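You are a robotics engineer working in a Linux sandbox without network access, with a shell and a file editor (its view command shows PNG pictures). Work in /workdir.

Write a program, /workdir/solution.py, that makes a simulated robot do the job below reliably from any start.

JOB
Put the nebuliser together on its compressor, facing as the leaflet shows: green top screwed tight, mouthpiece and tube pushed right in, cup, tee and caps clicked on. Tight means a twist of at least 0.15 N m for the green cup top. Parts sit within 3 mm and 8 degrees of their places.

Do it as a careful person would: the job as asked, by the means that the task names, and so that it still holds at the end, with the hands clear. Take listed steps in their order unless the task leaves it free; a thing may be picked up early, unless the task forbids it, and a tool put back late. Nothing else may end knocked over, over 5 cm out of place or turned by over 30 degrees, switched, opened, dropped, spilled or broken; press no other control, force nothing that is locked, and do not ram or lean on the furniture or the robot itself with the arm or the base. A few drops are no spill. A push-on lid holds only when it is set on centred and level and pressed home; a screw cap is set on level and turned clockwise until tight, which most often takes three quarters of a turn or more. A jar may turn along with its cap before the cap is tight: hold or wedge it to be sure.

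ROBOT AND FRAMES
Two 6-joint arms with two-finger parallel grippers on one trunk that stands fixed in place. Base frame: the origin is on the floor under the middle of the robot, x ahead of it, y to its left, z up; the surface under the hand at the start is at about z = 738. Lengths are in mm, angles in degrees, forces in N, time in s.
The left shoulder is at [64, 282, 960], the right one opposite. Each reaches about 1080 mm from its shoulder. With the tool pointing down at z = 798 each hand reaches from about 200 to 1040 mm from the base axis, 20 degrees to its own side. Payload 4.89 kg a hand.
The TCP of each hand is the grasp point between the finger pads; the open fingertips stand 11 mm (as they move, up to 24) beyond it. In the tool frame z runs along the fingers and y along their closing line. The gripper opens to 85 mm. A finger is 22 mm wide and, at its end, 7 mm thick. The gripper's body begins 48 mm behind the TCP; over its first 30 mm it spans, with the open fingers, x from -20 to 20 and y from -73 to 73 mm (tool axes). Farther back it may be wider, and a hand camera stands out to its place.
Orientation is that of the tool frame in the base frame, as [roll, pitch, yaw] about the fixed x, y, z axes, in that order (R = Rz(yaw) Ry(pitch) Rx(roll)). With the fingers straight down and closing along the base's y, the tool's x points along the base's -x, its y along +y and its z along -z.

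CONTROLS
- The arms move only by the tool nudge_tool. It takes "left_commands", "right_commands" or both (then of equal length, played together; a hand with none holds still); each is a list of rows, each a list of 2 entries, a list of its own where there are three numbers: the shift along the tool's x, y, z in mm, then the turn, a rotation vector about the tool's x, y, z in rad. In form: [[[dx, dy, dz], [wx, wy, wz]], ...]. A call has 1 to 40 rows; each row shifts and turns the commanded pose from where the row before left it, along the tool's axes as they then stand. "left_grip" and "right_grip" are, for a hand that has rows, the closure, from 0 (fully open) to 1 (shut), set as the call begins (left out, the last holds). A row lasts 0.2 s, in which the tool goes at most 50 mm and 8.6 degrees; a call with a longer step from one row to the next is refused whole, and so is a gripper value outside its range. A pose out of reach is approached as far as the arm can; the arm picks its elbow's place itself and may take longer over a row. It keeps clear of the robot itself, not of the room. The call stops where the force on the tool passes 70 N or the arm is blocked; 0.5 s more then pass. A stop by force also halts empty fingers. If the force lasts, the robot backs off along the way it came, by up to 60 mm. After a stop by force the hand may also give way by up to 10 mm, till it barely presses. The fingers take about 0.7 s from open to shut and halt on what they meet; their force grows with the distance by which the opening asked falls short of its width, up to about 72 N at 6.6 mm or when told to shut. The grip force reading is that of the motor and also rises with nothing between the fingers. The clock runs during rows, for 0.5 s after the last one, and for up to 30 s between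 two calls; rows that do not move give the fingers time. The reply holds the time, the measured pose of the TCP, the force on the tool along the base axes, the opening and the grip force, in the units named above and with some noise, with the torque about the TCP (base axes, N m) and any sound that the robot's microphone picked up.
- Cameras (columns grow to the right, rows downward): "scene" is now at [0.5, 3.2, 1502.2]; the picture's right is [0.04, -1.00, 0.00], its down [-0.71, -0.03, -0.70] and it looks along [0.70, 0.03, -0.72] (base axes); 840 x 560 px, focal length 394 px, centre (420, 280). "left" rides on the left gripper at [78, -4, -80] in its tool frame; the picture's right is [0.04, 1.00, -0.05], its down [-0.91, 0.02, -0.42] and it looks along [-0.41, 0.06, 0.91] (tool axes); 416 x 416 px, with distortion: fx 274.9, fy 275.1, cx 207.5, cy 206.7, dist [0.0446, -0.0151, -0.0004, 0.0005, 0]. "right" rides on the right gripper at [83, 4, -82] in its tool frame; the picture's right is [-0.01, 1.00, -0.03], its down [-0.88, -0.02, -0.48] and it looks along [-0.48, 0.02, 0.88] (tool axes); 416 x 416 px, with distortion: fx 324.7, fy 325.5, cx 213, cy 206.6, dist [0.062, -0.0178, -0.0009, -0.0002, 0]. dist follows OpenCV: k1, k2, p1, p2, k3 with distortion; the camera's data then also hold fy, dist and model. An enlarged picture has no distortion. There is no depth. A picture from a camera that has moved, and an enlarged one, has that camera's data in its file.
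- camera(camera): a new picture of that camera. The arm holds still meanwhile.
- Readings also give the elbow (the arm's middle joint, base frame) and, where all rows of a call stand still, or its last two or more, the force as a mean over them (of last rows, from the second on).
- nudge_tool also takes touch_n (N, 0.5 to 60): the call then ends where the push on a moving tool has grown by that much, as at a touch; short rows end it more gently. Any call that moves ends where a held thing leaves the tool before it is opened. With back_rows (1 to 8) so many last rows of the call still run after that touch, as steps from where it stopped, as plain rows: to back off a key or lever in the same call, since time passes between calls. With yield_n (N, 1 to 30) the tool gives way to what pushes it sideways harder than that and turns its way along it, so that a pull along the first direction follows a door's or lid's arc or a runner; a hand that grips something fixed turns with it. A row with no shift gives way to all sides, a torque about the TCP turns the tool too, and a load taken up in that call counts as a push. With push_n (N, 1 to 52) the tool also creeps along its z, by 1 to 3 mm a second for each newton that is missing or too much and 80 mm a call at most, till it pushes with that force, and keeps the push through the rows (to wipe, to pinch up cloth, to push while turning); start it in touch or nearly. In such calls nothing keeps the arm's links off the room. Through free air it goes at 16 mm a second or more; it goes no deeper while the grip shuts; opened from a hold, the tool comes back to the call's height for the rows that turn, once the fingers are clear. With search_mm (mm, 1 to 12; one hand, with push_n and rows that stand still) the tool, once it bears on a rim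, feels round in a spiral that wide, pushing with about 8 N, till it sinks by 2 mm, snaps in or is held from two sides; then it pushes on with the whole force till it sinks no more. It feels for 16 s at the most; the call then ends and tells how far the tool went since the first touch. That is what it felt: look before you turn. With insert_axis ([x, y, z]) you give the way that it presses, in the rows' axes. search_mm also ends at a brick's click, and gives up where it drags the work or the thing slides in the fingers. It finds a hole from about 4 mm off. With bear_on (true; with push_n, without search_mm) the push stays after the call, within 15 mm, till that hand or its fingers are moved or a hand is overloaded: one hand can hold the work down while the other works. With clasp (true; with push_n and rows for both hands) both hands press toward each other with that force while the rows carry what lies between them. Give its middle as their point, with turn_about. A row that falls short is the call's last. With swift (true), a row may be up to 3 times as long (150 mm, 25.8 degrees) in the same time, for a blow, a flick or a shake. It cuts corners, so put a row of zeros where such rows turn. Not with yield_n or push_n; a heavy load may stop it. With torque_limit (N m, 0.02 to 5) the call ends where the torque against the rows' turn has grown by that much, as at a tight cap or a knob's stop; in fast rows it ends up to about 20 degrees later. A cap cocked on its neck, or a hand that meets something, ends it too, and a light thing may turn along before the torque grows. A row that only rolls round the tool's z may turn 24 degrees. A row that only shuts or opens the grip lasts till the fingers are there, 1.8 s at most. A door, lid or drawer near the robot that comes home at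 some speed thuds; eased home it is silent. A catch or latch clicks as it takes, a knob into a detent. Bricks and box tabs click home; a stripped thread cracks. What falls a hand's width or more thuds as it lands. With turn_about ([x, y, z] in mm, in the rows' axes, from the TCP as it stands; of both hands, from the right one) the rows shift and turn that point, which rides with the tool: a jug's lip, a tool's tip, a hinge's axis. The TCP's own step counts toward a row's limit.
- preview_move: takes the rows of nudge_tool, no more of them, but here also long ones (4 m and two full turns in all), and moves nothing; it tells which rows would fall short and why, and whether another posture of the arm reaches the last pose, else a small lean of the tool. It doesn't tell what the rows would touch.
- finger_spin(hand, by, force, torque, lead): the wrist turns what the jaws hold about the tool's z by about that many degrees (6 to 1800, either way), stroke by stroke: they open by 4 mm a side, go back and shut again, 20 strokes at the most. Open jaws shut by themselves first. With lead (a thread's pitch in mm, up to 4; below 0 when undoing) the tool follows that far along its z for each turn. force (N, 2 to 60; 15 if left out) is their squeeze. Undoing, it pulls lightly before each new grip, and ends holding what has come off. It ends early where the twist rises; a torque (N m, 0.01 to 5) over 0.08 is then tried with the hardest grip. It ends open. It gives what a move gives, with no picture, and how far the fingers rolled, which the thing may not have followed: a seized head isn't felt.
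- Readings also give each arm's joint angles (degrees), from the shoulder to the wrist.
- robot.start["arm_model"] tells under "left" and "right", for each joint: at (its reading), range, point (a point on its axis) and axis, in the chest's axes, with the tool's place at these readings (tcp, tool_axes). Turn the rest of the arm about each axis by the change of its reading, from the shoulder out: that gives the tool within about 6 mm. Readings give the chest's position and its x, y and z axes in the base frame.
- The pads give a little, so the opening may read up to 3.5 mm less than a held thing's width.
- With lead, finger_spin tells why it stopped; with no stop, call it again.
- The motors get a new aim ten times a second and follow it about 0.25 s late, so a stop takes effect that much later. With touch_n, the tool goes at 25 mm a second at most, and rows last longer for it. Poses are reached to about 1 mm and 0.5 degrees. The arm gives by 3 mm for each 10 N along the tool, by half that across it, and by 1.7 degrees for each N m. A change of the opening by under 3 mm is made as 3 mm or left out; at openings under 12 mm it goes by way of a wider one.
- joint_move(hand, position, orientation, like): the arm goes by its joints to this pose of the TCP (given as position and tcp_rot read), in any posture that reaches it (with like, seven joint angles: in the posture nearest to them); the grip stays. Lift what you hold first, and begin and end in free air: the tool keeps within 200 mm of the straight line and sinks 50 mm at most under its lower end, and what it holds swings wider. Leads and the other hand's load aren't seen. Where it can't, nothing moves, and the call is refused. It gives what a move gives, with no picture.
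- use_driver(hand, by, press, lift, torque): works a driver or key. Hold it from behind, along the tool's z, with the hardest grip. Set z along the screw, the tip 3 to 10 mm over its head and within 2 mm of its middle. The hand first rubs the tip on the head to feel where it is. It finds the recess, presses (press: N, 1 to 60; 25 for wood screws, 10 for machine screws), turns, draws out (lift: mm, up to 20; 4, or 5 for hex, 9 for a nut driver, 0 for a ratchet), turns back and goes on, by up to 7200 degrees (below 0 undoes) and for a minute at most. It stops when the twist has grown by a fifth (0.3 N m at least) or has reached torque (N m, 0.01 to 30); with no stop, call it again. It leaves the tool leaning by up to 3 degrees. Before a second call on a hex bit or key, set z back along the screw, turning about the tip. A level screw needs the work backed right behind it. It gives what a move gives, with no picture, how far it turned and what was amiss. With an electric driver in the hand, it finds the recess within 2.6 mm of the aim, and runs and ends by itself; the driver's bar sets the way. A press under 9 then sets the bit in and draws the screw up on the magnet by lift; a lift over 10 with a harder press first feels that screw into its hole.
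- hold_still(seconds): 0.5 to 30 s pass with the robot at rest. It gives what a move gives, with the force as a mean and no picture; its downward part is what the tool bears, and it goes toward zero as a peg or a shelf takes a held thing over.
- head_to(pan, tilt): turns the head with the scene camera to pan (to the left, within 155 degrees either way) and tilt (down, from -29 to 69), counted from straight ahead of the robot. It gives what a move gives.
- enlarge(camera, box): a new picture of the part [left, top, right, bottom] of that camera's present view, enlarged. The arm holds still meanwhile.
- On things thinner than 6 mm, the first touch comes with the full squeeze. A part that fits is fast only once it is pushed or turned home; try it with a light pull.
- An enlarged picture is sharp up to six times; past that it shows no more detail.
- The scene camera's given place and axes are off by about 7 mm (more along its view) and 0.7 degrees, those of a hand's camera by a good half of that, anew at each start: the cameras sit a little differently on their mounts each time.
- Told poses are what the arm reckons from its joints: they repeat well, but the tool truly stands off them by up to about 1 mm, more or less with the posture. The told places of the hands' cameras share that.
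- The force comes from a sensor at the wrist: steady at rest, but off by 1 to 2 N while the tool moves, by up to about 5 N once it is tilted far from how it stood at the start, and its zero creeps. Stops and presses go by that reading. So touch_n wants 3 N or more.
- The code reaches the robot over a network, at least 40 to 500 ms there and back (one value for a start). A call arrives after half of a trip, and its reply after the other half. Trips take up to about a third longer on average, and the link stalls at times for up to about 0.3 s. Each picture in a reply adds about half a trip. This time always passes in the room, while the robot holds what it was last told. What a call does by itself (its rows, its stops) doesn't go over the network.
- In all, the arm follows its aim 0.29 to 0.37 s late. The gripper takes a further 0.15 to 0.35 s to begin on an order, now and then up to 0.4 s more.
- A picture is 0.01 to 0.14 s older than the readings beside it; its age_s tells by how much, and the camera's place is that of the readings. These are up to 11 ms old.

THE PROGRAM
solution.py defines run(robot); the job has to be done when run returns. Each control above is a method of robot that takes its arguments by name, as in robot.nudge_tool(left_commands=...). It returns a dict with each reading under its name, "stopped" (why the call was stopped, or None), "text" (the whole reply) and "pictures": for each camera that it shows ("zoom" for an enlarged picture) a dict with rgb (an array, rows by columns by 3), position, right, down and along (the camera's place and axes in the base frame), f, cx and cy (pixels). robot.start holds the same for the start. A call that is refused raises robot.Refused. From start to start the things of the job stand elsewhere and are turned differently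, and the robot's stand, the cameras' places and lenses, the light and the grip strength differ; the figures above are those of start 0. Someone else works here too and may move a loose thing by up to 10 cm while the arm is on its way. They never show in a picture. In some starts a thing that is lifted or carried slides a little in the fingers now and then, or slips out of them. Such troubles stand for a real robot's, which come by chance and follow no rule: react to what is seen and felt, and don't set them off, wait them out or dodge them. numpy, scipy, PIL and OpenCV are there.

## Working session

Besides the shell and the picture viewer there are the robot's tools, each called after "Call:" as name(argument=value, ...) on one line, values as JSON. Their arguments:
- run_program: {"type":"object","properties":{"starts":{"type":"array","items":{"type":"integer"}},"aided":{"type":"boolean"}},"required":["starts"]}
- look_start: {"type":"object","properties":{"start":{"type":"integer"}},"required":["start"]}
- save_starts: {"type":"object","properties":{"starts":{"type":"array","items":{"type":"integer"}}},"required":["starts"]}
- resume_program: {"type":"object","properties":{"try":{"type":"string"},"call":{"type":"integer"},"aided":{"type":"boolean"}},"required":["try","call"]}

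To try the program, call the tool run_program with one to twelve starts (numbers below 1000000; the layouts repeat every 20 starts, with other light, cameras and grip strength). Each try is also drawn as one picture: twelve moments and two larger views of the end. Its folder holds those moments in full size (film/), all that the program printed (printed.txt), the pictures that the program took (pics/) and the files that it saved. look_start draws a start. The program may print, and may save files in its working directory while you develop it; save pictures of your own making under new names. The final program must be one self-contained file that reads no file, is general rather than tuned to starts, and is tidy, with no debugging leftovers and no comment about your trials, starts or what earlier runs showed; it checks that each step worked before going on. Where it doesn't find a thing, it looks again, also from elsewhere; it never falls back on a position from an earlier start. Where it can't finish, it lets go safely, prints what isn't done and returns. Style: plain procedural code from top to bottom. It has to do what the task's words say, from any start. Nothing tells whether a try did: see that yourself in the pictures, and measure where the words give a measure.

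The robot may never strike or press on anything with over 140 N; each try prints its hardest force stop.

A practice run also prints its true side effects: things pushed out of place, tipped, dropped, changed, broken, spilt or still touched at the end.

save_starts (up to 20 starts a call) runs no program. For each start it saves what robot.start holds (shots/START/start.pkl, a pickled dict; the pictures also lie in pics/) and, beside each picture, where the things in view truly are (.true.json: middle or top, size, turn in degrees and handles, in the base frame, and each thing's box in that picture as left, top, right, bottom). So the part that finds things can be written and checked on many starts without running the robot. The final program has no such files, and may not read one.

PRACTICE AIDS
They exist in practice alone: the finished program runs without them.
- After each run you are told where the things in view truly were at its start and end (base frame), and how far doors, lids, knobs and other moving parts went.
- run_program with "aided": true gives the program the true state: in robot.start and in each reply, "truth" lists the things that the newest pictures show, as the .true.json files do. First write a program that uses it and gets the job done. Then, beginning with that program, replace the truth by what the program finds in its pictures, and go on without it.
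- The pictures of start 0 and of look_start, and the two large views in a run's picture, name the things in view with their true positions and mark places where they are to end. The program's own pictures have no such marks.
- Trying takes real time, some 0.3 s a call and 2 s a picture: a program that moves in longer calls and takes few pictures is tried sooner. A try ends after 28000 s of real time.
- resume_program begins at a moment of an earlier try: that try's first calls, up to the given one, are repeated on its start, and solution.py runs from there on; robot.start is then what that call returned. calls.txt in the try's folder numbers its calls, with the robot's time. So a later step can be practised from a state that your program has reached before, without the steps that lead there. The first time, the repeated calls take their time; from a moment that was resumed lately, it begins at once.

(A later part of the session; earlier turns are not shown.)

```bash
cd /workdir && cat dev/p0_head.py dev/p1_arm.py
```

```text
"""Put the nebuliser together on its compressor, in the leaflet's order.

The head's camera finds the things roughly, and the hands' cameras measure them by fitting their shapes to edges.
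Each part is then turned the right way up, put on by feel and looked at; a step that fails is tried again after
a new look round. run, at the end of the file, holds the order of the work.

Lengths are in mm and angles in degrees. A pose is a pair (position, rotation matrix).
"""
from contextlib import suppress
from itertools import product

import cv2
import numpy as np
from scipy import ndimage
from scipy.spatial.transform import Rotation

HANDS = ('left', 'right')
SIDE = {'left': 1, 'right': -1}
OTHER = {'left': 'right', 'right': 'left'}
EX, EY, UP = np.eye(3)
FULL_GAP = 85.2

# The steps in order. For each part: the height of its seat over the compressor's top, how far it slides on,
# and how much of that way may be left when a light push is stopped.
SEATS = {'filter': (0, 9.4, 2.5), 'cover': (0, 20.4, 3.5), 'cup': (8.4, 11.4, 3.5), 'baffle': (25.6, 31.4, 2.5),
         'top': (48.2, 22, 6), 'tee': (69, 17.1, 3.5), 'cap': (119.7, 8.8, 3.5),
         'mouthpiece': (100.6, 17.5, 12), 'tube': (100.6, 17.5, 12)}
SIDEWAYS = {'mouthpiece': -1, 'tube': 1}  # which way they point along the compressor
CLICKING = ('cover', 'cup', 'tee', 'cap')
FACING = ('cover', 'tee', 'mouthpiece')  # the others may sit turned any way
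ROLLING = ('cover', 'mouthpiece')  # those of them that can roll between the fingers
TIGHT = 0.45  # N m
FIRM = 57  # N, the hardest push for a click or a fit
CHANCES = 3  # how often a grip may fail before it is given up

# How a part may be held: closing line (None for any across its axis), width, and the ends of the line to cover.
HOLDS = {'filter': [(None, 17.6, UP, UP * 19.3)], 'cover': [(None, 32.2, UP * 3, UP * 23)],
         'cup': [(None, 39, UP * 12.4, UP * 44)], 'baffle': [(None, 13.2, UP * 20, UP * 42.7)],
         'top': [(None, 46.6, UP * 0, UP * 12.9)], 'cap': [(None, 22.4, UP * 0, UP * 12.6)],
         'tee': [(EY, 28.6, UP * 3, UP * 25), (EX, 62.2, UP * 19, UP * 44), (UP, 58.3, [-7, 0, 29], [7, 0, 29])],
         'mouthpiece': [(EX, 27.4, UP * 22, UP * 54), (None, 26.4, UP * 18, UP * 29)],
         'tube': [(None, 26, UP * 24, UP * 84)]}
SUNK = {'filter': 9.4, 'baffle': 31.4}  # how much of a seated part the fingers can't get at

# Sections (height, radius) of the round parts at scale 1, from the end that goes on first.
SECTIONS = {
    'filter': [(0, 0), (0, 7.7), (1.1, 8.8), (19.3, 8.8), (20.4, 7.7), (20.4, 0)],
    'cover': [(0, 13.2), (0, 16.1), (23.2, 16.1), (24.2, 15.1), (24.2, 0), (21, 0), (21, 13.2)],
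    'cup': [(0, 5.5), (0, 16.4), (12.4, 16.4), (12.4, 19.5), (48.6, 19.5), (48.6, 16.6), (16.2, 16.6),
            (16.2, 3.9), (37.4, 3.9), (37.4, 0), (12, 0), (12, 5.5)],
    'baffle': [(0, 4.4), (0, 11.6), (2.2, 11.6), (2.2, 7.15), (22.6, 7.15), (22.6, 6.6), (42.7, 6.6),
               (44.6, 4.7), (44.6, 0), (22, 0), (22, 4.4)],
    'top': [(0, 20), (0, 23.3), (12.9, 23.3), (12.9, 15.4), (20.7, 15.4), (20.7, 10.7), (37.2, 10.7),
            (37.9, 10), (37.9, 8.2), (9.5, 8.2), (9.5, 20)],
    'tee': [(0, 13), (0, 14.4), (17.6, 14.4), (17.6, 13.6), (24, 13.4), (24, 0), (17, 0), (17, 11), (2, 11)],
    'cap': [(0, 8.3), (0, 11.2), (11.3, 11.2), (12.6, 9.9), (12.6, 0), (9, 0), (9, 8.3)],
    'mouthpiece': [(0, 8.6), (0, 9.9), (0.8, 10.7), (17.6, 10.7), (17.6, 13.2), (29.5, 13.2), (48, 14.2),
                   (66.3, 13.6), (66.3, 11.9), (29.5, 8.6)],
    'tube': [(0, 8.8), (0, 9.9), (0.8, 10.7), (17.4, 10.7), (17.4, 13.2), (31.1, 13.2), (31.1, 12.9),
             (105, 12.9), (105, 13.2), (116.8, 13.2), (116.8, 11.5)],
}
TEE_PEG = [(41, 0), (41, 10.7), (49.5, 10.7), (49.5, 7.8), (57.3, 7.8), (58.3, 6.8), (58.3, 0)]
TEE_PIPE = [(-31.1, 13), (-31.1, 14.15), (31.1, 14.15), (31.1, 13), (29, 11), (-29, 11)]
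TEE_PIPE_HEIGHT = 31.6
PIPE_WIDTH = 28.3
SQUEEZED = {'filter': (0.9, 0.9, 1)}  # how soft parts shrink in the fingers
CUP_MARKS = (21.3, 26.3, 31.3)
BILL = ([29.5, 48, 66.3], [1, 0.62, 0.45])  # how the mouthpiece flattens along its length

# The compressor's origin is on its top under the air spigot, with x toward the filter's end.
SPIGOT = [(0, 0), (0, 18.4), (7.8, 18.4), (7.8, 4.7), (18.8, 4.7), (19.8, 3.7), (19.8, 0)]
SOCKET = [(0, 9.2), (0, 12.5), (9.4, 12.5), (9.4, 10.4), (8.2, 9.2)]
SOCKET_AT = np.array([84.75, 39.0, 0])
CASE_MIDDLE = np.array([26.0, 13.0, -35.0])
CASE_HALF = np.array([92.6, 63.4, 35.0])
RACK_HALF = np.array([73.0, 53.5, 1.5])
RACK_PEGS = [(-29.5, 46), (-29.5, 14.5), (34.5, 46), (34.5, 14.5), (-20.3, -13.5), (-20.3, -44.5)]
RACK_HEIGHT = 16.6
RACK_BAR = (np.array([-58.5, -29, 6]), np.array([3.2, 10, 6]))

# Level rectangles (middle, half size) that show as edges: vents, slots, and the rack's plate and bar.
FRAMES = {'compressor': [((-42.5 + 7.8 * i, 48.75, 0), (1.4, 12.65, 0)) for i in range(8)],
          'cover': [((0, y, 24.2), (7.9, 0.8, 0)) for y in (-4.9, 0, 4.9)],
          'rack': [(UP * 2 * RACK_HALF, RACK_HALF), (RACK_BAR[0] + UP * RACK_BAR[1], RACK_BAR[1])]}

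# Colours against the table's, as logarithms: brightness, red over green, blue over green.
COLOURS = {'cap': (0.1, 0.45, -0.53), 'top': (-0.43, -0.45, -0.34), 'baffle': (-0.43, -0.33, 0.35),
           'tube': (0.05, -0.22, 0.19), 'filter': (0.2, 0.06, -0.25), 'tee': (0.55, 0.05, -0.055),
           'mouthpiece': (0.58, 0.05, -0.055), 'cup': (0.45, -0.02, -0.015), 'cover': (0.15, 0.01, 0),
           'rack': (0.4, -0.1, -0.13)}
# How far each part may be tipped about its x axis when it lies loose, and how far some may then be rolled.
RESTING = {'filter': (0, 90), 'cover': (0, 90, 180), 'cup': (0, 90, 180), 'baffle': (0, 97, 180),
           'top': (0, 90, 117, 180), 'tee': (0, 91, 101, 180), 'cap': (0, 90, 180),
           'mouthpiece': (0, 78, 90, 101, 110), 'tube': (0, 82, 90, 98, 180)}
ROLLED = {'tee': (90,), 'mouthpiece': (45, 90, 135)}

LEVEL = [0.01, 0.01, 1e4, 1e4, 1e4, 0.01]  # for fits in which a thing may only slide and turn on its level
PINCHED = [0.1, 1, 30, 3, 3, 1]  # likewise, in the tool's axes, for a thing that the fingers have just closed on
SLID = [0.1, 30, 0.3, 30, 2, 30]  # and for one that has slid between them
SEATED = [30, 30, 0.01, 30, 30, 0.01]  # and, in its own axes, for one that is on its seat
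FINE = (1.5, 1, 0.7, 0.5, 0.35)  # how far from its edges a fit looks, round by round
COARSE = (6, 6, 5, 4, 3, 2) + FINE
CELL = 2.0
GRID = np.stack(np.meshgrid(np.arange(200, 1302, CELL), np.arange(-900, 900, CELL), 0, indexing='ij'), -1)[:, :, 0]

job = {}  # all that is known about the robot and the things at the moment


class Setback(Exception):
    """A step didn't work as meant."""


# ---------------------------------------------------------------- geometry

def norm(v):
    return np.linalg.norm(v, axis=-1)


def unit(v):
    return v / (norm(v)[..., None] + 1e-12)


def rotation(vector):
    return Rotation.from_rotvec(vector).as_matrix()


def turn(axis, degrees):
    return rotation(np.asarray(axis) * np.radians(degrees))


def rotvec(R):
    return Rotation.from_matrix(R).as_rotvec()


def angle(a, b):
    return np.degrees(np.arctan2(norm(np.cross(a, b)), np.dot(a, b)))


def swing(a, b):
    """The shortest rotation that takes direction a to direction b."""
    axis = np.cross(a, b)
    return turn(unit(axis if norm(axis) > 1e-6 else np.cross(a, [0.6, 0.8, 0])), angle(a, b))


def compose(a, b):
    return a[0] + a[1] @ b[0], a[1] @ b[1]


def inverse(a):
    return -a[1].T @ a[0], a[1].T


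def shifted(pose, by):
    return pose[0] + by, pose[1]


def apart(a, b):
    """How far two poses are from each other, with a degree counting as a mm."""
    return norm(a[0] - b[0]) + np.degrees(norm(rotvec(a[1].T @ b[1])))


def tool_axes(along, closing):
    z = unit(along)
    y = unit(closing - z * (closing @ z))
    return np.array([np.cross(y, z), y, z]).T


def pointing_down(yaw=0.0, lean=0.0):
    """Fingers down, then leant to point forward, then turned about the vertical."""
    return turn(UP, yaw) @ turn(EY, -lean) @ np.diag([-1.0, 1, -1])


def block(middle, axes, half, radius=0.0):
    """A box, with its edges along z rounded outward by radius."""
    return np.asarray(middle, float), axes, np.asarray(half, float), radius


def grown(solids, by):
    return [(middle, axes, half + by, radius) for middle, axes, half, radius in solids]


def block_distance(solid, points):
    middle, axes, half, radius = solid
    q = np.abs((points - middle) @ axes) - half
    side = norm(np.maximum(q[..., :2], 0)) + np.minimum(q[..., :2].max(-1), 0) - radius
    return np.hypot(np.maximum(side, 0), np.maximum(q[..., 2], 0)) + np.minimum(np.maximum(side, q[..., 2]), 0)


# ---------------------------------------------------------------- the arms and what is in their way

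def call(control, **arguments):
    """Use a control, keep its readings, and listen for parts that click on or pop off."""
    reply = getattr(job['robot'], control)(**arguments)
    job['clicks due'] += ('pop' in reply['text']) - ('snap' in reply['text'])
    if 'left_position' in reply:
        job['readings'] = reply
    return reply


def reading(hand, name):
    return np.array(job['readings'][f'{hand}_{name}'], float)


def tool_pose(hand):
    return reading(hand, 'position'), Rotation.from_euler('xyz', reading(hand, 'tcp_rot'), degrees=True).as_matrix()


def arm_lengths(hand):
    model = job['robot'].start['arm_model'][hand]
    p, axis = np.array(model['point']), np.array(model['axis'])
    return {'base': p[0] + job['robot'].start['chest position'], 'offset': (p[5] - p[0]) @ axis[1],
            'upper': norm(np.cross(p[3] - p[1], axis[1])), 'fore': norm(p[4] - p[3]),
            'wrist': abs((p[6] - p[5]) @ axis[5]), 'tool': abs((model['tcp'] - p[5]) @ axis[6]),
            'range': np.array(model['range'])[[0, 1, 3, 4, 5, 6]]}


def posture(hand, pose):
    """Joint angles and the links as balls (x, y, z, radius) for a tool pose; None if out of reach."""
    arm, side, (P, R) = job['arm'][hand], SIDE[hand], pose
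    z = R[:, 2]
    wrist = P - z * arm['tool']
    w = wrist - arm['base']
    if np.hypot(w[0], w[1]) < abs(arm['offset']) + 60:
        return None
    heading = np.arctan2(w[1], w[0]) - np.arcsin(arm['offset'] / np.hypot(w[0], w[1]))
    ahead = np.array([np.cos(heading), np.sin(heading), 0])
    across = np.array([-ahead[1], ahead[0], 0])
    pitch = np.arctan2(-z @ ahead, -z[2])
    link = np.cos(pitch) * ahead - np.sin(pitch) * UP
    out, up = (w - arm['wrist'] * link) @ np.array([ahead, UP]).T
    cosine = (out ** 2 + up ** 2 - arm['upper'] ** 2 - arm['fore'] ** 2) / (2 * arm['upper'] * arm['fore'])
    if abs(cosine) > 0.975 or abs(z @ across) > 0.94:
        return None
    bend = np.arccos(cosine)
    lift = np.arctan2(out, up) - np.arctan2(arm['fore'] * np.sin(bend), arm['upper'] + arm['fore'] * cosine)
    angles = np.degrees([-side * heading, lift, bend, lift + bend - pitch, np.pi / 2 + np.arcsin(side * z @ across),
                         -side * np.arctan2(link @ R[:, 1], -link @ R[:, 0])])
    if np.any(angles < arm['range'][:, 0] + 6) or np.any(angles > arm['range'][:, 1] - 8):
        return None
    elbow = arm['base'] + arm['upper'] * (np.sin(lift) * ahead + np.cos(lift) * UP)
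    fore_end = arm['base'] + out * ahead + up * UP
    balls = [(*(elbow + (fore_end - elbow) * t), 58) for t in np.linspace(0, 1, 7)]
    balls += [(*(fore_end + across * arm['offset'] * t), 55) for t in (-0.2, 0.5, 1)]
    balls += [(*(wrist - link * (arm['wrist'] + 30)), 52), (*wrist, 55), (*(wrist - z * 30), 52)]
    return angles, np.array(balls)


def tip_reach(gap):
    """How far the fingertips stand beyond the TCP at this opening."""
    return np.interp(gap, [0, 25, 47, 65, 85], [24, 23.7, 21.7, 18, 11])


def hand_balls(pose, gap):
    """The gripper and its camera as balls."""
    half, tip = gap / 2, tip_reach(gap)
    finger = [(x, half + 3.5, tip - 3.6, 3.8) for x in (-7.5, 0, 7.5)]
    finger += [(x, half + 7, tip - back, 7.3) for x in (-4.5, 4.5) for back in (11, 19, 27, 35)]
    finger += [(0, half + 12, tip - 47, 14), (0, half + 23, tip - 50, 13), (0, half / 2 + 42, tip / 2 - 63, 17),
               (0, half / 2 + 12, -52, 19), (0, half / 4 + 50, -82, 17)]
    body = [(0, 0, -70, 22), (0, 24, -88, 22), (0, -24, -88, 22), (80, 0, -100, 25), (55, 2, -122, 15),
            (-42, 0, -100, 20)] + [(0, 0, z, 42) for z in (-130, -160, -190)]
    balls = np.vstack([finger, np.array(finger) * [1, -1, 1, 1], body])
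    return np.c_[balls[:, :3] @ pose[1].T + pose[0], balls[:, 3]]


def size_of(name):
    """Length and greatest radius of a part."""
    return np.max(SECTIONS[name] + (TEE_PEG if name == 'tee' else []), axis=0) * job['scale']


def middle_of(name, pose):
    return pose[0] + pose[1][:, 2] * size_of(name)[0] / 2


def blocks_of(name, pose):
    P, R = pose
    s = job['scale']
    if name == 'compressor':
        return [block(P + R @ CASE_MIDDLE * s, R, CASE_HALF * s - [8, 8, 0], 8),
                block(P + R @ [-41, -42, -14] * s, R, np.array([11, 30, 23]) * s),
                block(P + UP * 4 * s, R, [0, 0, 4 * s], 18.5 * s), block(P + UP * 10 * s, R, [0, 0, 10 * s], 5 * s),
                block(P + R @ SOCKET_AT * s, R, [0, 0, 9.5 * s], 12.5 * s)]
    if name == 'rack':
        pieces = [(UP * RACK_HALF, RACK_HALF), RACK_BAR]
        pieces += [((x, y, RACK_HEIGHT / 2), (3, 1.6, RACK_HEIGHT / 2)) for x, y in RACK_PEGS]
        return [block(P + R @ middle * s, R, np.array(half) * s) for middle, half in pieces]
    barrels = np.array([(12.9, 23.3), (20.7, 15.4), (37.9, 10.7)]) * s if name == 'top' else [size_of(name)]
    solids = [block(P + R[:, 2] * length / 2, R, [0, 0, length / 2], radius) for length, radius in barrels]
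    if name == 'tee':
        solids.append(block(P + R[:, 2] * TEE_PIPE_HEIGHT * s, R[:, [1, 2, 0]], [0, 0, 31.1 * s], 14.2 * s))
    return solids


def obstacles(but=()):
    things = [b for name, pose in job['poses'].items() if name not in but for b in blocks_of(name, pose)]
    return things + [b for name, b in job['room'].items() if name not in but]


def load_balls(hand, pose):
    if not job['held'][hand]:
        return np.zeros((0, 4))
    name, in_hand = job['held'][hand]
    return np.array([(*(middle + axes[:, 2] * t * max(half[2] - 0.6 * radius, 0)), radius * 1.1)
                     for middle, axes, half, radius in blocks_of(name, compose(pose, in_hand))
                     for t in np.linspace(-1, 1, 5)])


def arm_balls(hand, pose, gap):
    found = posture(hand, pose)
    return None if found is None else np.vstack([hand_balls(pose, gap), found[1]])


def whole_arm(hand):
    """An arm as it stands, with what it holds."""
    pose, gap = job['aim'][hand], reading(hand, 'finger_gap')
    balls = arm_balls(hand, pose, gap)
    return np.vstack([hand_balls(pose, gap) if balls is None else balls, load_balls(hand, pose)])


def ball_gap(a, b):
    return (norm(a[:, None, :3] - b[None, :, :3]) - a[:, None, 3] - b[None, :, 3]).min()


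def room_left(points, solids):
    """The distance of each point from the nearest of the blocks."""
    middle, axes, half, radius = map(np.array, zip(*solids))
    return block_distance((middle[:, None], axes, half[:, None], radius[:, None]), points).min(0)


def clearance(hand, pose, gap=None, but=(), loaded=False):
    """Least distance of the arm in this pose from the room, the things and the other arm."""
    balls = arm_balls(hand, pose, reading(hand, 'finger_gap') if gap is None else gap)
    if balls is None:
        return -999.0
    balls[:, 3] += np.clip(balls[:, 3] - 10, 0, 45) * 0.3
    over_table = (balls[:, 2] - balls[:, 3])[balls[:, 3] > 10].min() - job['table']
    if loaded:
        balls = np.vstack([balls, load_balls(hand, pose)])
    return min(over_table, (room_left(balls[:, :3], obstacles(but)) - balls[:, 3]).min(),
               ball_gap(balls, whole_arm(OTHER[hand])) - 10)


# ---------------------------------------------------------------- moving

def commands(hand, poses):
    steps = [compose(inverse(a), b) for a, b in zip([job['aim'][hand]] + poses, poses)]
    return {f'{hand}_commands': [[P.tolist(), rotvec(R).tolist()] for P, R in steps]}


def send(hand, poses, **options):
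    """Take the tool through poses, a row each."""
    while poses:
        batch, poses = poses[:40], poses[40:]
        reply = call('nudge_tool', **commands(hand, batch), **options)
        job['aim'][hand] = batch[-1]
        astray = norm(reading(hand, 'wrist_force')) < 7 and apart(job['aim'][hand], tool_pose(hand)) > 8
        if reply['stopped'] or 'push_n' in options or astray:
            job['aim'][hand] = tool_pose(hand)
        if 'left the tool' in (reply['stopped'] or ''):
            if job['held'][hand]:
                name, job['held'][hand] = job['held'][hand][0], None
                raise Setback(f'the {name} slipped out of the fingers')
            poses = batch[np.argmin([apart(pose, job['aim'][hand]) for pose in batch]):] + poses
        elif reply['stopped']:
            break
    return reply


def line(a, b, step=45.0, degrees=7.5):
    w = rotvec(b[1] @ a[1].T)
    n = int(max(norm(b[0] - a[0]) / step, np.degrees(norm(w)) / degrees)) + 1
    return [(a[0] + (b[0] - a[0]) * t, rotation(w * t) @ a[1]) for t in np.arange(1, n + 1) / n]


def glide(hand, pose, step=20.0, **options):
    return send(hand, line(job['aim'][hand], pose, step), **options)


def shift(hand, by, step=20.0, **options):
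    return glide(hand, shifted(job['aim'][hand], by), step, **options)


def stay(hand, rows=2, **options):
    return send(hand, [job['aim'][hand]] * rows, **options)


def set_gap(hand, gap):
    return stay(hand, 1, **{f'{hand}_grip': float(np.clip(1 - gap / FULL_GAP, 0, 1))})


def settle(hand, pose, within=0.45):
    """Go straight to a pose and trim what the joints' friction leaves over."""
    glide(hand, pose)
    for _ in range(4):
        P, R = tool_pose(hand)
        w = rotvec(pose[1] @ R.T)
        if norm(pose[0] - P) < within and norm(w) < 0.008:
            break
        glide(hand, (job['aim'][hand][0] + (pose[0] - P) * 0.7, rotation(w * 0.5) @ job['aim'][hand][1]))


def backed(pose, by):
    return shifted(pose, -pose[1][:, 2] * by)


def tare(hand):
    stay(hand, 3)
    job['tare'][hand] = reading(hand, 'wrist_force'), reading(hand, 'wrist_torque')


def felt(hand):
    return reading(hand, 'wrist_force') - job['tare'][hand][0]


def give(hand, force):
    """How far the arm gives under a force."""
    z = job['aim'][hand][1][:, 2]
    return 0.16 * force + 0.2 * z * (force @ z)


def hold_against():
    """Bring a bracing hand back along the compressor to where it took hold, bearing down a little."""
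    for hand, place in job['bracing'].items():
        way = job['poses']['compressor'][1][:, 0]
        for _ in range(3):
            off, force = (place - tool_pose(hand)[0]) @ way, felt(hand)
            if abs(off) > 0.6:
                aside = force - way * (force @ way) - 4 * UP
                shift(hand, give(hand, way * np.clip(7 * off, -8, 8) + 0.4 * aside))


def ease(hand):
    """Give way till the tool hardly presses; against a bracing hand, only as fast as that can follow."""
    for _ in range(16 if job['bracing'] else 8):
        force = felt(hand)
        if norm(force) < 2.5:
            break
        shift(hand, give(hand, force * min(8 / norm(force), 1) if job['bracing'] else force), 4)
        hold_against()
    job['aim'][hand] = tool_pose(hand)


def advance(hand, goal, way, most, beyond):
    """Push toward a pose in small steps, yielding sideways, up to a force or a click; gives how far short it ends."""
    due = job['clicks due']
    for _ in range(60):
        to_go, force = goal[0] - tool_pose(hand)[0], felt(hand)
        short, thrust = to_go @ way, -force @ way
        if short < -beyond or thrust > most or job['clicks due'] < due:
            break
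        aside = force + way * thrust
        trim = 0.08 * aside if norm(aside) > 2 else 0.4 * (to_go - way * short)
        shift(hand, way * (2.5 if 10 < thrust < most - 10 and not job['bracing'] else 1.5) + trim)
        hold_against()
    return short


def leg(hand, a, b):
    """A straight way between two poses, with the roll going the way round that the wrist allows."""
    ends = [posture(hand, pose) for pose in (a, b)]
    if None in ends:
        return None if ends[1] is None else line(a, b)
    tilt = rotvec(swing(a[1][:, 2], b[1][:, 2]))
    roll = np.degrees(rotvec((rotation(tilt) @ a[1]).T @ b[1])[2])
    by_joints = SIDE[hand] * ((ends[1][0][0] - ends[0][0][0]) - (ends[1][0][5] - ends[0][0][5]))
    roll += 360 * np.round((by_joints - roll) / 360)
    step = 30 if job['held'][hand] else 45
    n = int(max(norm(b[0] - a[0]) / step, np.hypot(np.degrees(norm(tilt)), roll) / 8)) + 1
    return [(a[0] + (b[0] - a[0]) * t, rotation(tilt * t) @ a[1] @ turn(UP, roll * t)) for t in np.arange(1, n + 1) / n]


def ways_out(hand, pose):
    """Poses by which the hand may leave a pose or come to it: above it, behind it, or toward the arm's own side."""
    rises = np.unique(np.maximum(job['table'] + np.arange(60, 350, 70) - pose[0][2], 0))
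    return ([shifted(pose, UP * rise) for rise in rises]
            + [backed(pose, 150), shifted(pose, EY * SIDE[hand] * 150 + UP * 50)])


def in_reach(hand, poses):
    every = len(poses) // 40 + 1
    return 'fall short' not in call('preview_move', **commands(hand, poses[::-every][::-1]))['text']


def route(hand, goal, margin=25):
    """The shortest clear way to a pose: straight, or by detours at its ends, or round by the arm's resting place."""
    here = job['aim'][hand]
    ends = [(pose[0], min(clearance(hand, pose, loaded=True) - 3, 10)) for pose in (here, goal)]
    ways = [[here, goal]] + [[here, out, *via, back, goal] for via in ([], [resting_pose(hand)])
                             for out in ways_out(hand, here) for back in ways_out(hand, goal)]
    for way in sorted(ways, key=lambda way: norm(np.diff([P for P, _ in way], axis=0)).sum() + len(way)):
        legs = [leg(hand, a, b) for a, b in zip(way, way[1:])]
        if None in legs:
            continue
        poses = [pose for part in legs for pose in part]
        if all(clearance(hand, pose, loaded=True) > min(margin, *(c + 0.1 * norm((pose[0] - P)[:2]) for P, c in ends))
               for pose in poses) and in_reach(hand, poses):
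            return poses
    return None


def travel(hand, goal):
    for _ in range(3):
        poses = route(hand, goal) or route(hand, goal, 10)
        if poses is None:
            raise Setback(f'no clear way for the {hand} hand')
        reply = send(hand, poses)
        if reply['stopped']:
            raise Setback(f"the {hand} hand was stopped: {reply['stopped']}")
        if norm(tool_pose(hand)[0] - goal[0]) < 4.5:
            return
        job['aim'][hand] = tool_pose(hand)
    raise Setback(f'the {hand} hand fell short')


def resting_pose(hand):
    return np.array([400.0, 300 * SIDE[hand] - 30, job['table'] + 420]), pointing_down()


def rest(hand):
    """Draw an arm back, after the other one has made room if it is in the way."""
    other = OTHER[hand]
    if apart(job['aim'][hand], resting_pose(hand)) > 20:
        if not job['held'][other] and not route(hand, resting_pose(hand)):
            travel(other, shifted(resting_pose(other), UP * 130 + EY * SIDE[other] * 40))
        travel(hand, resting_pose(hand))
```

```bash
cd /workdir && cat dev/p3_find.py dev/p5_run.py
```

```text
# ---------------------------------------------------------------- finding things

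def overview():
    """One sharp picture of the whole table, joined from enlarged ones, with both arms drawn back."""
    for hand in HANDS:
        rest(hand)
    whole = call('camera', camera='scene')['pictures']['scene']
    left, top, width, height, zoom = 105, 165, 210, 140, 4
    rows = []
    for v in (top, top + height):
        tiles = []
        for u in (left, left + width, left + 2 * width):
            tile = call('enlarge', camera='scene', box=[u, v, u + width, v + height])['pictures']['zoom']['rgb']
            tiles.append(tile * np.float32(whole['rgb'][v:v + height, u:u + width].mean() / tile.mean()))
        rows.append(np.hstack(tiles))
    rgb = np.vstack(rows)
    return as_shot('scene', dict(whole, rgb=rgb * (85 / np.median(rgb)), f=whole['f'] * zoom,
                                 cx=(whole['cx'] - left) * zoom, cy=(whole['cy'] - top) * zoom))


def covered(shot, solids):
    """The pixels that the hands and these blocks cover."""
    C, A = camera_pose(shot)
    mask = np.zeros(shot['rgb'].shape[:2], np.uint8)
    hands = [block(ball[:3], A, [0, 0, 0], ball[3] + 8) for ball in shot['balls'] if (ball[:3] - C) @ A[:, 2] > 45]
    corners = np.array([(x, y, z) for x in (-1, 1) for y in (-1, 1) for z in (-1, 1)])
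    ring = np.array([turn(UP, a) @ EX for a in range(0, 360, 30)])
    for middle, axes, half, radius in hands + solids:
        points = middle + (corners[:, None] * half + ring * radius).reshape(-1, 3) @ axes.T
        cv2.fillConvexPoly(mask, cv2.convexHull(np.clip(project(shot, points), -9000, 9000).astype(np.int32)), 1)
    return mask


def on_table(points):
    """How far inside the table's edges points lie."""
    return -block_distance(job['table top'], points)


def colour_at(shot, pixels):
    return sample(shot['log'], pixels) @ np.array([[1 / 3, 1, 0], [1 / 3, -1, -1], [1 / 3, 0, 1]], np.float32)


def plan_view(shot, height, solids=()):
    """A picture as seen from straight above on a level: each cell's colour against the table's, and if it is seen."""
    pixels = project(shot, GRID + UP * (job['table'] + height))
    inside = ((pixels > 1) & (pixels < np.array(shot['rgb'].shape[1::-1]) - 2)).all(-1)
    seen = inside & (sample(covered(shot, list(solids)), pixels) == 0)
    colour = colour_at(shot, pixels)
    if shot['camera'] not in job['table colour']:
        job['table colour'][shot['camera']] = np.median(colour[seen & (on_table(GRID) > 0)], axis=0)
    return colour - job['table colour'][shot['camera']], seen


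def likeness(colour, name):
    """How well colours match a thing's; a deeper shade of its tint matches, too."""
    brightness, tint = COLOURS[name][0], np.array(COLOURS[name][1:])
    deeper = np.maximum(norm(colour[..., 1:]) / max(1.2 * norm(tint), 0.3), 1)[..., None]
    off = np.hypot((colour[..., 0] - brightness) / 0.3,
                   norm(colour[..., 1:] / deeper - tint) / (0.025 + 0.3 * norm(tint)))
    return np.exp(-off ** 2 / (2 if job['fussy'] else 5))


def place_pattern(cells, patches, yaws, height):
    """The level pose in which patches (weight, x, y, half x, half y, rounding) gather most from cells, and how well."""
    reach = int(max(np.hypot(abs(x) + a, abs(y) + b) + r for _, x, y, a, b, r in patches) / CELL) + 1
    steps = np.arange(-reach, reach + 1) * CELL
    around = np.stack(np.meshgrid(steps, steps, 0, indexing='ij'), -1)[:, :, 0]
    pattern = sum(weight * (block_distance(block((x, y, 0), np.eye(3), (a, b, 1), r), around) < 0)
                  for weight, x, y, a, b, r in patches).astype(np.float32)
    results = []
    for yaw in yaws:
        turned = cv2.warpAffine(pattern, cv2.getRotationMatrix2D((reach, reach), float(yaw), 1), pattern.shape)
        sums = cv2.filter2D(cells.astype(np.float32), -1, turned, borderType=cv2.BORDER_CONSTANT)
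        place = GRID.reshape(-1, 3)[sums.argmax()] + UP * (job['table'] + height)
        results.append(((place, turn(UP, yaw)), sums.max() / np.abs(pattern).sum()))
    return max(results, key=lambda result: result[1])


def contrast(shot, channel, enough, solids=()):
    """A plan view from -1 to 1 of where a cell has less or more of a colour than the cells round it."""
    colour, seen = plan_view(shot, 0, solids)
    near, wide = (ndimage.gaussian_filter(colour[..., channel], blur / CELL) for blur in (3, 14))
    return np.clip((near - wide) / enough, -1, 1) * seen


def find_leaflet(shot):
    """The leaflet, from its bright foot on the table."""
    case = blocks_of('compressor', job['poses']['compressor'])[:1] if 'compressor' in job['poses'] else []
    (P, R), match = place_pattern(contrast(shot, 0, 0.06, grown(case, 8)) * (on_table(GRID) > 40),
                                  [(1, 6, 0, 6, 205, 0), (-1, -10, 0, 10, 205, 0)], range(-20, 21), 0)
    if match > 0.35:
        R = R @ turn(EY, 35)
        job['room']['leaflet'] = block(P + R @ [2, 0, 158], R, [4, 210, 162])


def find_room(shot):
    """The table, which is bluer than all round it, the walls beside it, the potted plant and the leaflet."""
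    patches = [(sign, 0, 612 - 12 * sign, 400, 11, 0) for sign in (1, -1)]
    patches += [(sign / 3, 0, 20 * sign - 625, 400, 19, 0) for sign in (1, -1)]
    patches += [(sign, 12 * sign - 428, 0, 11, 550, 0) for sign in (1, -1)]
    (P, R), _ = place_pattern(contrast(shot, 2, 0.008), patches, range(-15, 16), 0)
    job['table top'] = block(P, R, [425, 612, 2000])
    job['room']['table'] = block(P - UP * 50, R, [1500, 1500, 50])
    job['room']['side wall'] = block(P + R @ [0, 712, 0], R, [1500, 100, 900])
    job['room']['back wall'] = block(P + R @ [525, 0, 0], R, [100, 1500, 900])
    colour, seen = plan_view(shot, 30)
    (P, R), match = place_pattern((colour[..., 1] > 0.22) & seen & (on_table(GRID) > 0), [(1, 0, 0, 0, 0, 45)], [0], 30)
    if match > 0.35:
        job['room']['plant'] = block(P + UP * 90, R, [0, 0, 120], 62)
    job['room'].pop('leaflet', None)
    if not job['in place']:
        with suppress(Setback):
            move_compressor(spot_compressor(shot))
    find_leaflet(shot)


def spot_compressor(shot):
    """The compressor's pose from the dark marks on its white top."""
    s = job['scale']
    x, y = CASE_MIDDLE[:2] * s
    patches = [(1.5, x, y, 82 * s, 53 * s, 8), (-0.5, x, y, 98 * s, 69 * s, 8), (-3, 0, 0, 0, 0, 18 * s),
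               (-6, *SOCKET_AT[:2] * s, 0, 0, 13 * s), (-1, -15 * s, 49 * s, 29 * s, 13 * s, 0)]
    height = 2 * CASE_HALF[2] * s
    colour, seen = plan_view(shot, height + 5)
    if 'leaflet' in job['room']:
        middle, axes, half, _ = job['room']['leaflet']
        depth, aside, _ = np.moveaxis((GRID + UP * job['table'] - middle) @ axes, -1, 0)
        seen &= (depth < 0) | (np.abs(aside) > half[1] + 40)
    white = (colour[..., 0] > 0.22) & (colour[..., 1] - 0.5 * np.abs(colour[..., 2]) > -0.09)
    cells = np.where(white, 1, -1) * seen * (on_table(GRID) > 0)
    (P, R), match = place_pattern(cells, patches, range(0, 360, 3), height)
    if match < 0.3:
        raise Setback('the compressor is not seen')
    return P, R


def nearer_hand(point):
    return 'left' if point[1] > 0 else 'right'


def wide_view(point):
    hand = nearer_hand(point)
    rest(OTHER[hand])
    return look_from(hand, np.r_[point[:2], job['table']], 480, 0, -15, 400)


def lookouts():
    """Places to look down on for what the head doesn't see: round the compressor, then all over the table."""
    P, R = job['table top'][:2]
    places = [P + R @ [x, y, 0] for x in (120, -180) for y in (0, 330, -330)]
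    if 'compressor' in job['poses']:
        return [on_compressor(*CASE_MIDDLE) + turn(UP, a) @ EX * 130 for a in (0, 90, -90)] + places
    return places


def search_compressor(scene):
    for point in [None] + lookouts():
        with suppress(Setback):
            return spot_compressor(scene if point is None else wide_view(point))
    raise Setback('the compressor is not found')


def find_compressor(scene):
    """Find the compressor, and take pictures of its top from all round with both hands' cameras."""
    move_compressor(search_compressor(scene))
    shots = []
    for hand in HANDS:
        rest(OTHER[hand])
        move_compressor(spot_compressor(look_from(hand, on_compressor(25, 25, 0), 420, 0, -20, 380)))
        shots.append(close_up(hand, on_compressor(25, 25, 0), 210))
        shots += [look_from(hand, on_compressor(25, 25, 0), 190, *view)
                  for view in ((-80, -10, 170), (0, 30, 190), (80, 15, 330))]
        rest(hand)
    return shots


def measure_compressor(scene):
    """Measure the compressor, which also gives the kit's scale, the table's height and the hand cameras' errors."""
    job['scale'], job['camera error'] = 1.0, {camera: np.zeros(6) for camera in job['lens']}
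    spreads = [7] * 5 + [5] * 4 + [3] * 4 + [2, 2, 1.5, 1.5, 1, 1, 0.7, 0.5, 0.4, 0.4]
    if calibrate(find_compressor(scene), spreads) < 0.5:
        raise Setback('the compressor is not measured well')
    job['table'], job['in place'] = on_compressor(0, 0, -2 * CASE_HALF[2])[2], True


def correct_head(scene):
    """Make the head's camera agree with the hands' on where the compressor is."""
    C, A = camera_pose(scene)
    with suppress(Setback):
        error = swing(spot_compressor(scene)[0] - C, job['poses']['compressor'][0] - C)
        job['camera error']['scene'][3:] += rotvec(error) @ A


def edge_maps(shot, point, half):
    """How strong the edges are in eight directions round a point, at a pixel a mm."""
    per_mm = shot['f'] / norm(point - camera_pose(shot)[0])
    steps = np.arange(-half, half + 1) * per_mm
    pixels = project(shot, point) + np.stack(np.meshgrid(steps, steps), -1)
    down, right = np.gradient(sample(cv2.GaussianBlur(shot['log'], (0, 0), 0.4 * per_mm), pixels), axis=(0, 1))
    rise = np.array([norm(right * np.cos(a) + down * np.sin(a)) for a in np.arange(8) * np.pi / 8])
    rise = np.maximum(rise - 1.5 * np.roll(rise, 4, 0), 0)
    return ndimage.gaussian_filter(rise / (rise + 0.06), (0, 0.8, 0.8)), pixels[0, 0], per_mm


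def points_of(name, pose):
    return job['shapes'][name]['rims'][:, 0] @ pose[1].T * job['scale'] + pose[0]


def set_on(name, R, point):
    """The pose of a part that rests with its middle over point."""
    P = point - middle_of(name, (0, R))
    return P + UP * (point[2] - points_of(name, (P, R))[:, 2].min()), R


def resting_turns(name):
    every = {'tube': 5, 'mouthpiece': 8}.get(name, 12)
    for tip, roll in [(tip, 0) for tip in RESTING[name]] + [(90, roll) for roll in ROLLED.get(name, ())]:
        yaws = range(0, 360, every) if tip % 180 else range(0, 180, every) if name in FACING else [0]
        yield from (turn(UP, yaw) @ turn(EX, tip) @ turn(UP, roll) for yaw in yaws)


def colour_share(name, pose, shots):
    middle = middle_of(name, pose)
    points = middle + (points_of(name, pose) - middle) * 0.75
    return np.mean([likeness(colour_at(shot, project(shot, points)[None]) - job['table colour'][shot['camera']], name)
                    for shot in shots])


def recognise(name, shots, point, reach):
    """The pose of a part that rests within reach of point, and the share of its edges that the pictures show."""
    maps = [edge_maps(shot, point, int(reach + size_of(name)[0] + 25)) for shot in shots]
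    steps = np.arange(-reach, reach + 1, 1.5)
    offsets = np.stack(np.meshgrid(steps, steps, (0, 4)[:len(shots)]), -1).reshape(-1, 3)
    guesses = []
    for R in resting_turns(name):
        P, score = set_on(name, R, point)[0], 0
        for shot, (strength, corner, per_mm) in zip(shots, maps):
            X, T, weight = (a[::2] for a in outline(job['shapes'][name], (camera_pose(shot)[0] - P) @ R / job['scale']))
            X = X @ R.T * job['scale'] + P
            along = project(shot, X + T @ R.T) - project(shot, X)
            direction = np.round(np.arctan2(along[:, 0], -along[:, 1]) * 8 / np.pi).astype(int) % 8
            stride = [1, strength.shape[2]]
            cells = np.round((project(shot, X) - corner) / per_mm).astype(int) @ stride + direction * strength[0].size
            moves = np.round((project(shot, point + offsets) - project(shot, point)) / per_mm).astype(int) @ stride
            score = score + strength.take(moves[:, None] + cells, mode='clip') @ weight / (weight.sum() + 10)
        guesses.append((score.max(), (P + offsets[score.argmax()], R)))
    fits = [fit(name, pose, shots, firm=np.full(6, 0.01) if len(shots) > 1 else LEVEL)
            for _, pose in sorted(guesses, key=lambda guess: -guess[0])[:3 * len(shots)]]
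    pose, share = max(fits, key=lambda result: result[1])
    return pose, share * min(colour_share(name, pose, shots) / 0.25, 1)


def candidates(name, shot):
    """The places on the table where a picture has edges and the part's colour, the likeliest first."""
    length, radius = size_of(name)
    colour, seen = plan_view(shot, 14, grown(obstacles((name, 'rack', 'table', 'side wall', 'back wall')), 3))
    seen &= on_table(GRID) > 15
    edges = np.minimum(norm(np.concatenate(np.gradient(colour, axis=(0, 1)), -1)) / 0.1, 1) ** 2 * seen
    blur = 0.3 * np.sqrt(2 * radius * length) / CELL
    score = (ndimage.gaussian_filter(likeness(colour, name) * seen, blur)
             * np.minimum(ndimage.gaussian_filter(edges, blur), 0.5))
    for _ in range(6):
        point = GRID.reshape(-1, 3)[score.argmax()]
        if score.max() < 0.03:
            break
        score[norm(GRID - point) < length / 2 + 15] = 0
        yield point + UP * job['table']


def two_views(hand, point, width, lean=0):
    rest(OTHER[hand])
    first = look_from(hand, point, width, -50, lean, 190)
    return [first, look_from(hand, point, width, 45, lean, 190, [first])]


def foot_of(name, pose):
    return np.r_[middle_of(name, pose)[:2], points_of(name, pose)[:, 2].min()]


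def straightened(name, pose):
    """A nearly upright pose made quite so."""
    axis = pose[1][:, 2]
    if abs(axis[2]) < 0.996:
        return pose
    R = swing(axis, UP * np.sign(axis[2])) @ pose[1]
    return middle_of(name, pose) - middle_of(name, (0, R)), R


def examine(name, point, reach):
    """Look closely for a part near point, and note its pose if it is there."""
    length, radius = size_of(name)
    for hand in (nearer_hand(point), OTHER[nearer_hand(point)]):
        with suppress(Setback):
            shots = two_views(hand, point + UP * 15, np.hypot(length, 2 * radius) + 2 * reach + 15)
            pose, share = recognise(name, shots, point, reach)
            if share > 0.57:
                job['poses'][name] = straightened(name, pose)
            return share > 0.57
    return False


def locate(name, shot):
    sightings = sorted((recognise(name, [shot], point, 12 + size_of(name)[0] / 4) for point in candidates(name, shot)),
                       key=lambda sighting: -sighting[1])
    return any(share > 0.25 and examine(name, foot_of(name, pose), 18) for pose, share in sightings[:3])


def find_rack(scene):
    a, b = RACK_HALF[:2] * job['scale']
    patches = [(2, 0, 0, a, b, 0), (-1, 0, 0, a + 10, b + 10, 0)]
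    colour, seen = plan_view(scene, 3)
    cells = np.where(likeness(colour, 'rack') > 0.3, 1, -1) * seen * (on_table(GRID) > 30)
    (P, R), match = place_pattern(cells, patches, range(0, 180, 2), 0)
    if match < 0.25:
        return
    shots = two_views(nearer_hand(P), P, 220)
    guesses = [(P + UP * lift, R @ turn(UP, yaw)) for yaw, lift in ((0, 0), (180, 0), (0, RACK_HEIGHT - 3))]
    spreads = (12, 12, 8, 8, 5, 5, 3, 2, 1, 0.7, 0.5)
    (P, R), _ = max((fit('rack', pose, shots, spreads, LEVEL) for pose in guesses), key=lambda result: result[1])
    job['poses']['rack'] = (P + UP * 3, R @ turn(EX, 180)) if P[2] > job['table'] + 5 else (P, R)


def take_stock(scene):
    """Find each loose part, or make sure that it still lies where it did."""
    missing = []
    for name in (name for name in COLOURS if name in SEATS and name not in job['done']):
        if name in job['poses']:
            point = foot_of(name, job['poses'][name])
            if started(name) or recognise(name, [scene], point, 20)[1] > 0.55 or examine(name, point, 18):
                continue
            del job['poses'][name]
        if not locate(name, scene):
            missing.append(name)
    for point in lookouts():
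        if missing:
            with suppress(Setback):
                shot = wide_view(point)
                missing = [name for name in missing if not locate(name, shot)]
    for name in missing:
        examine(name, on_compressor(*CASE_MIDDLE[:2], 0), 85)


def on_compressor(*point):
    P, R = job['poses']['compressor']
    return P + R @ point * job['scale']


def move_compressor(pose):
    """Note a new pose of the compressor, and move what sits on it along."""
    for name in [name for name in SEATS if started(name)]:
        job['poses'][name] = compose(pose, compose(inverse(job['poses']['compressor']), job['poses'][name]))
    job['poses']['compressor'] = pose


def follow_compressor(shots):
    """Measure the compressor anew, together with what sits on it."""
    job['shapes']['compressor'] = make_shape('compressor', [name for name in SEATS if started(name)])
    pose, share = max((fit('compressor', job['poses']['compressor'], shots, spreads, LEVEL)
                       for spreads in (FINE, (3, 3, 2, 2) + FINE, COARSE)), key=lambda result: result[1])
    job['in place'] = share > 0.45
    if not job['in place']:
        raise Setback('the compressor is not where it was')
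    move_compressor(pose)


def compressor_view(hand):
    """A picture of the compressor past the part that this hand holds."""
    shot = close_up(hand, on_compressor(25, 20, 25) if 'tee' not in job['done'] else on_compressor(10, 8, 70), 210)
    return dict(shot, balls=np.vstack([shot['balls'], load_balls(hand, tool_pose(hand))]))


def seat_of(name):
    P, R = local_seat(name)
    return compose(job['poses']['compressor'], (P * job['scale'], R))


def on_seat(name, pose):
    P, R = compose(inverse(seat_of(name)), pose)
    return norm(P[:2]) < 4 and -12 < P[2] < SEATS[name][1] - 2 and angle(R[:, 2], UP) < 9


def started(name):
    """Whether a part sits on its seat, at least part of the way."""
    return name in job['done'] or name in job['poses'] and on_seat(name, job['poses'][name])


# ---------------------------------------------------------------- the job

def begin(robot):
    job.clear()
    job.update({'robot': robot, 'readings': robot.start, 'scale': 1.0, 'table': 738.0, 'measured': False,
                'in place': False, 'clicks due': 0, 'bracing': {}, 'failed': [], 'trying': [], 'fussy': True,
                'poses': {}, 'done': [], 'held': dict.fromkeys(HANDS), 'tare': {}, 'table colour': {},
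                'camera error': {camera: np.zeros(6) for camera in HANDS + ('scene',)}})
    job['table top'] = block(EX * 600, np.eye(3), [200, 350, 2000])
    job['room'] = {'table': block(UP * (job['table'] - 50), np.eye(3), [1500, 1500, 50])}
    job['shapes'] = {name: make_shape(name) for name in [*SEATS, 'compressor', 'rack']}
    job['shapes']['built'] = job['shapes']['compressor']
    job['arm'] = {hand: arm_lengths(hand) for hand in HANDS}
    job['aim'] = {hand: tool_pose(hand) for hand in HANDS}
    job['lens'] = {camera: as_shot(camera, picture) for camera, picture in robot.start['pictures'].items()}
    job['mount'] = {hand: compose(inverse(tool_pose(hand)), job['lens'][hand]['told']) for hand in HANDS}


def survey():
    """Empty the hands and see where everything is."""
    for hand in HANDS:
        if job['held'][hand]:
            put_aside(hand)
    scene = overview()
    if not job['measured']:
        find_room(scene)
        measure_compressor(scene)
        scene = overview()
        correct_head(scene)
        find_room(scene)
        if 'leaflet' in job['room']:
            middle, axes, half, _ = job['room']['leaflet']
            find_leaflet(wide_view(middle - axes[:, 2] * half[2] - EX * 40))
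        find_rack(scene)
        job['measured'] = True
    elif not job['in place']:
        follow_compressor(find_compressor(scene))
    take_stock(scene)


def put_on(name):
    """Put a part on, or finish that if it is already on its seat."""
    if name not in job['poses']:
        raise Setback(f'the {name} is not found')
    again = started(name)
    if again and name != 'top' and name not in SIDEWAYS:
        press(name)
    else:
        hand = take_seated(name) if again else bring(name)
        if name in SIDEWAYS:
            push_in(hand, again)
        else:
            slide_on(hand)
        if name == 'top':
            screw(hand, again)
        let_go(hand)
        if job['clicks due'] > 0:
            press('cap' if name in SIDEWAYS else name)
    inspect(name)
    if name in ROLLING:
        square_up(name)
    if job['fussy'] and job['clicks due'] > 0:
        raise Setback('no click was heard')
    job['done'].append(name)
    job['shapes']['built'] = make_shape('compressor', job['done'])


def persevere(step):
    """Try a step, after a new look round whenever it fails and less fussily in the end; tells if it worked."""
    job['failed'], job['clicks due'] = [], int(step in CLICKING)
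    for attempt in range(10):
        job['trying'], job['fussy'] = [], attempt < 3
        try:
            if attempt or not job['measured']:
                survey()
            if step in SEATS:
                put_on(step)
            else:
                retighten()
            return True
        except (Setback, job['robot'].Refused) as setback:
            print(f'{step}: {setback}')
            job['failed'] += job['trying']
    return False


def run(robot):
    begin(robot)
    call('head_to', pan=0, tilt=48)
    steps = [*SEATS, 'last check of the top']
    while steps and persevere(steps[0]):
        steps.pop(0)
    for hand in HANDS:
        with suppress(Setback, robot.Refused):
            if job['held'][hand]:
                put_aside(hand)
        with suppress(Setback, robot.Refused):
            rest(hand)
    print('Not done: ' + ', '.join(steps) if steps else 'The nebuliser is put together.')
```

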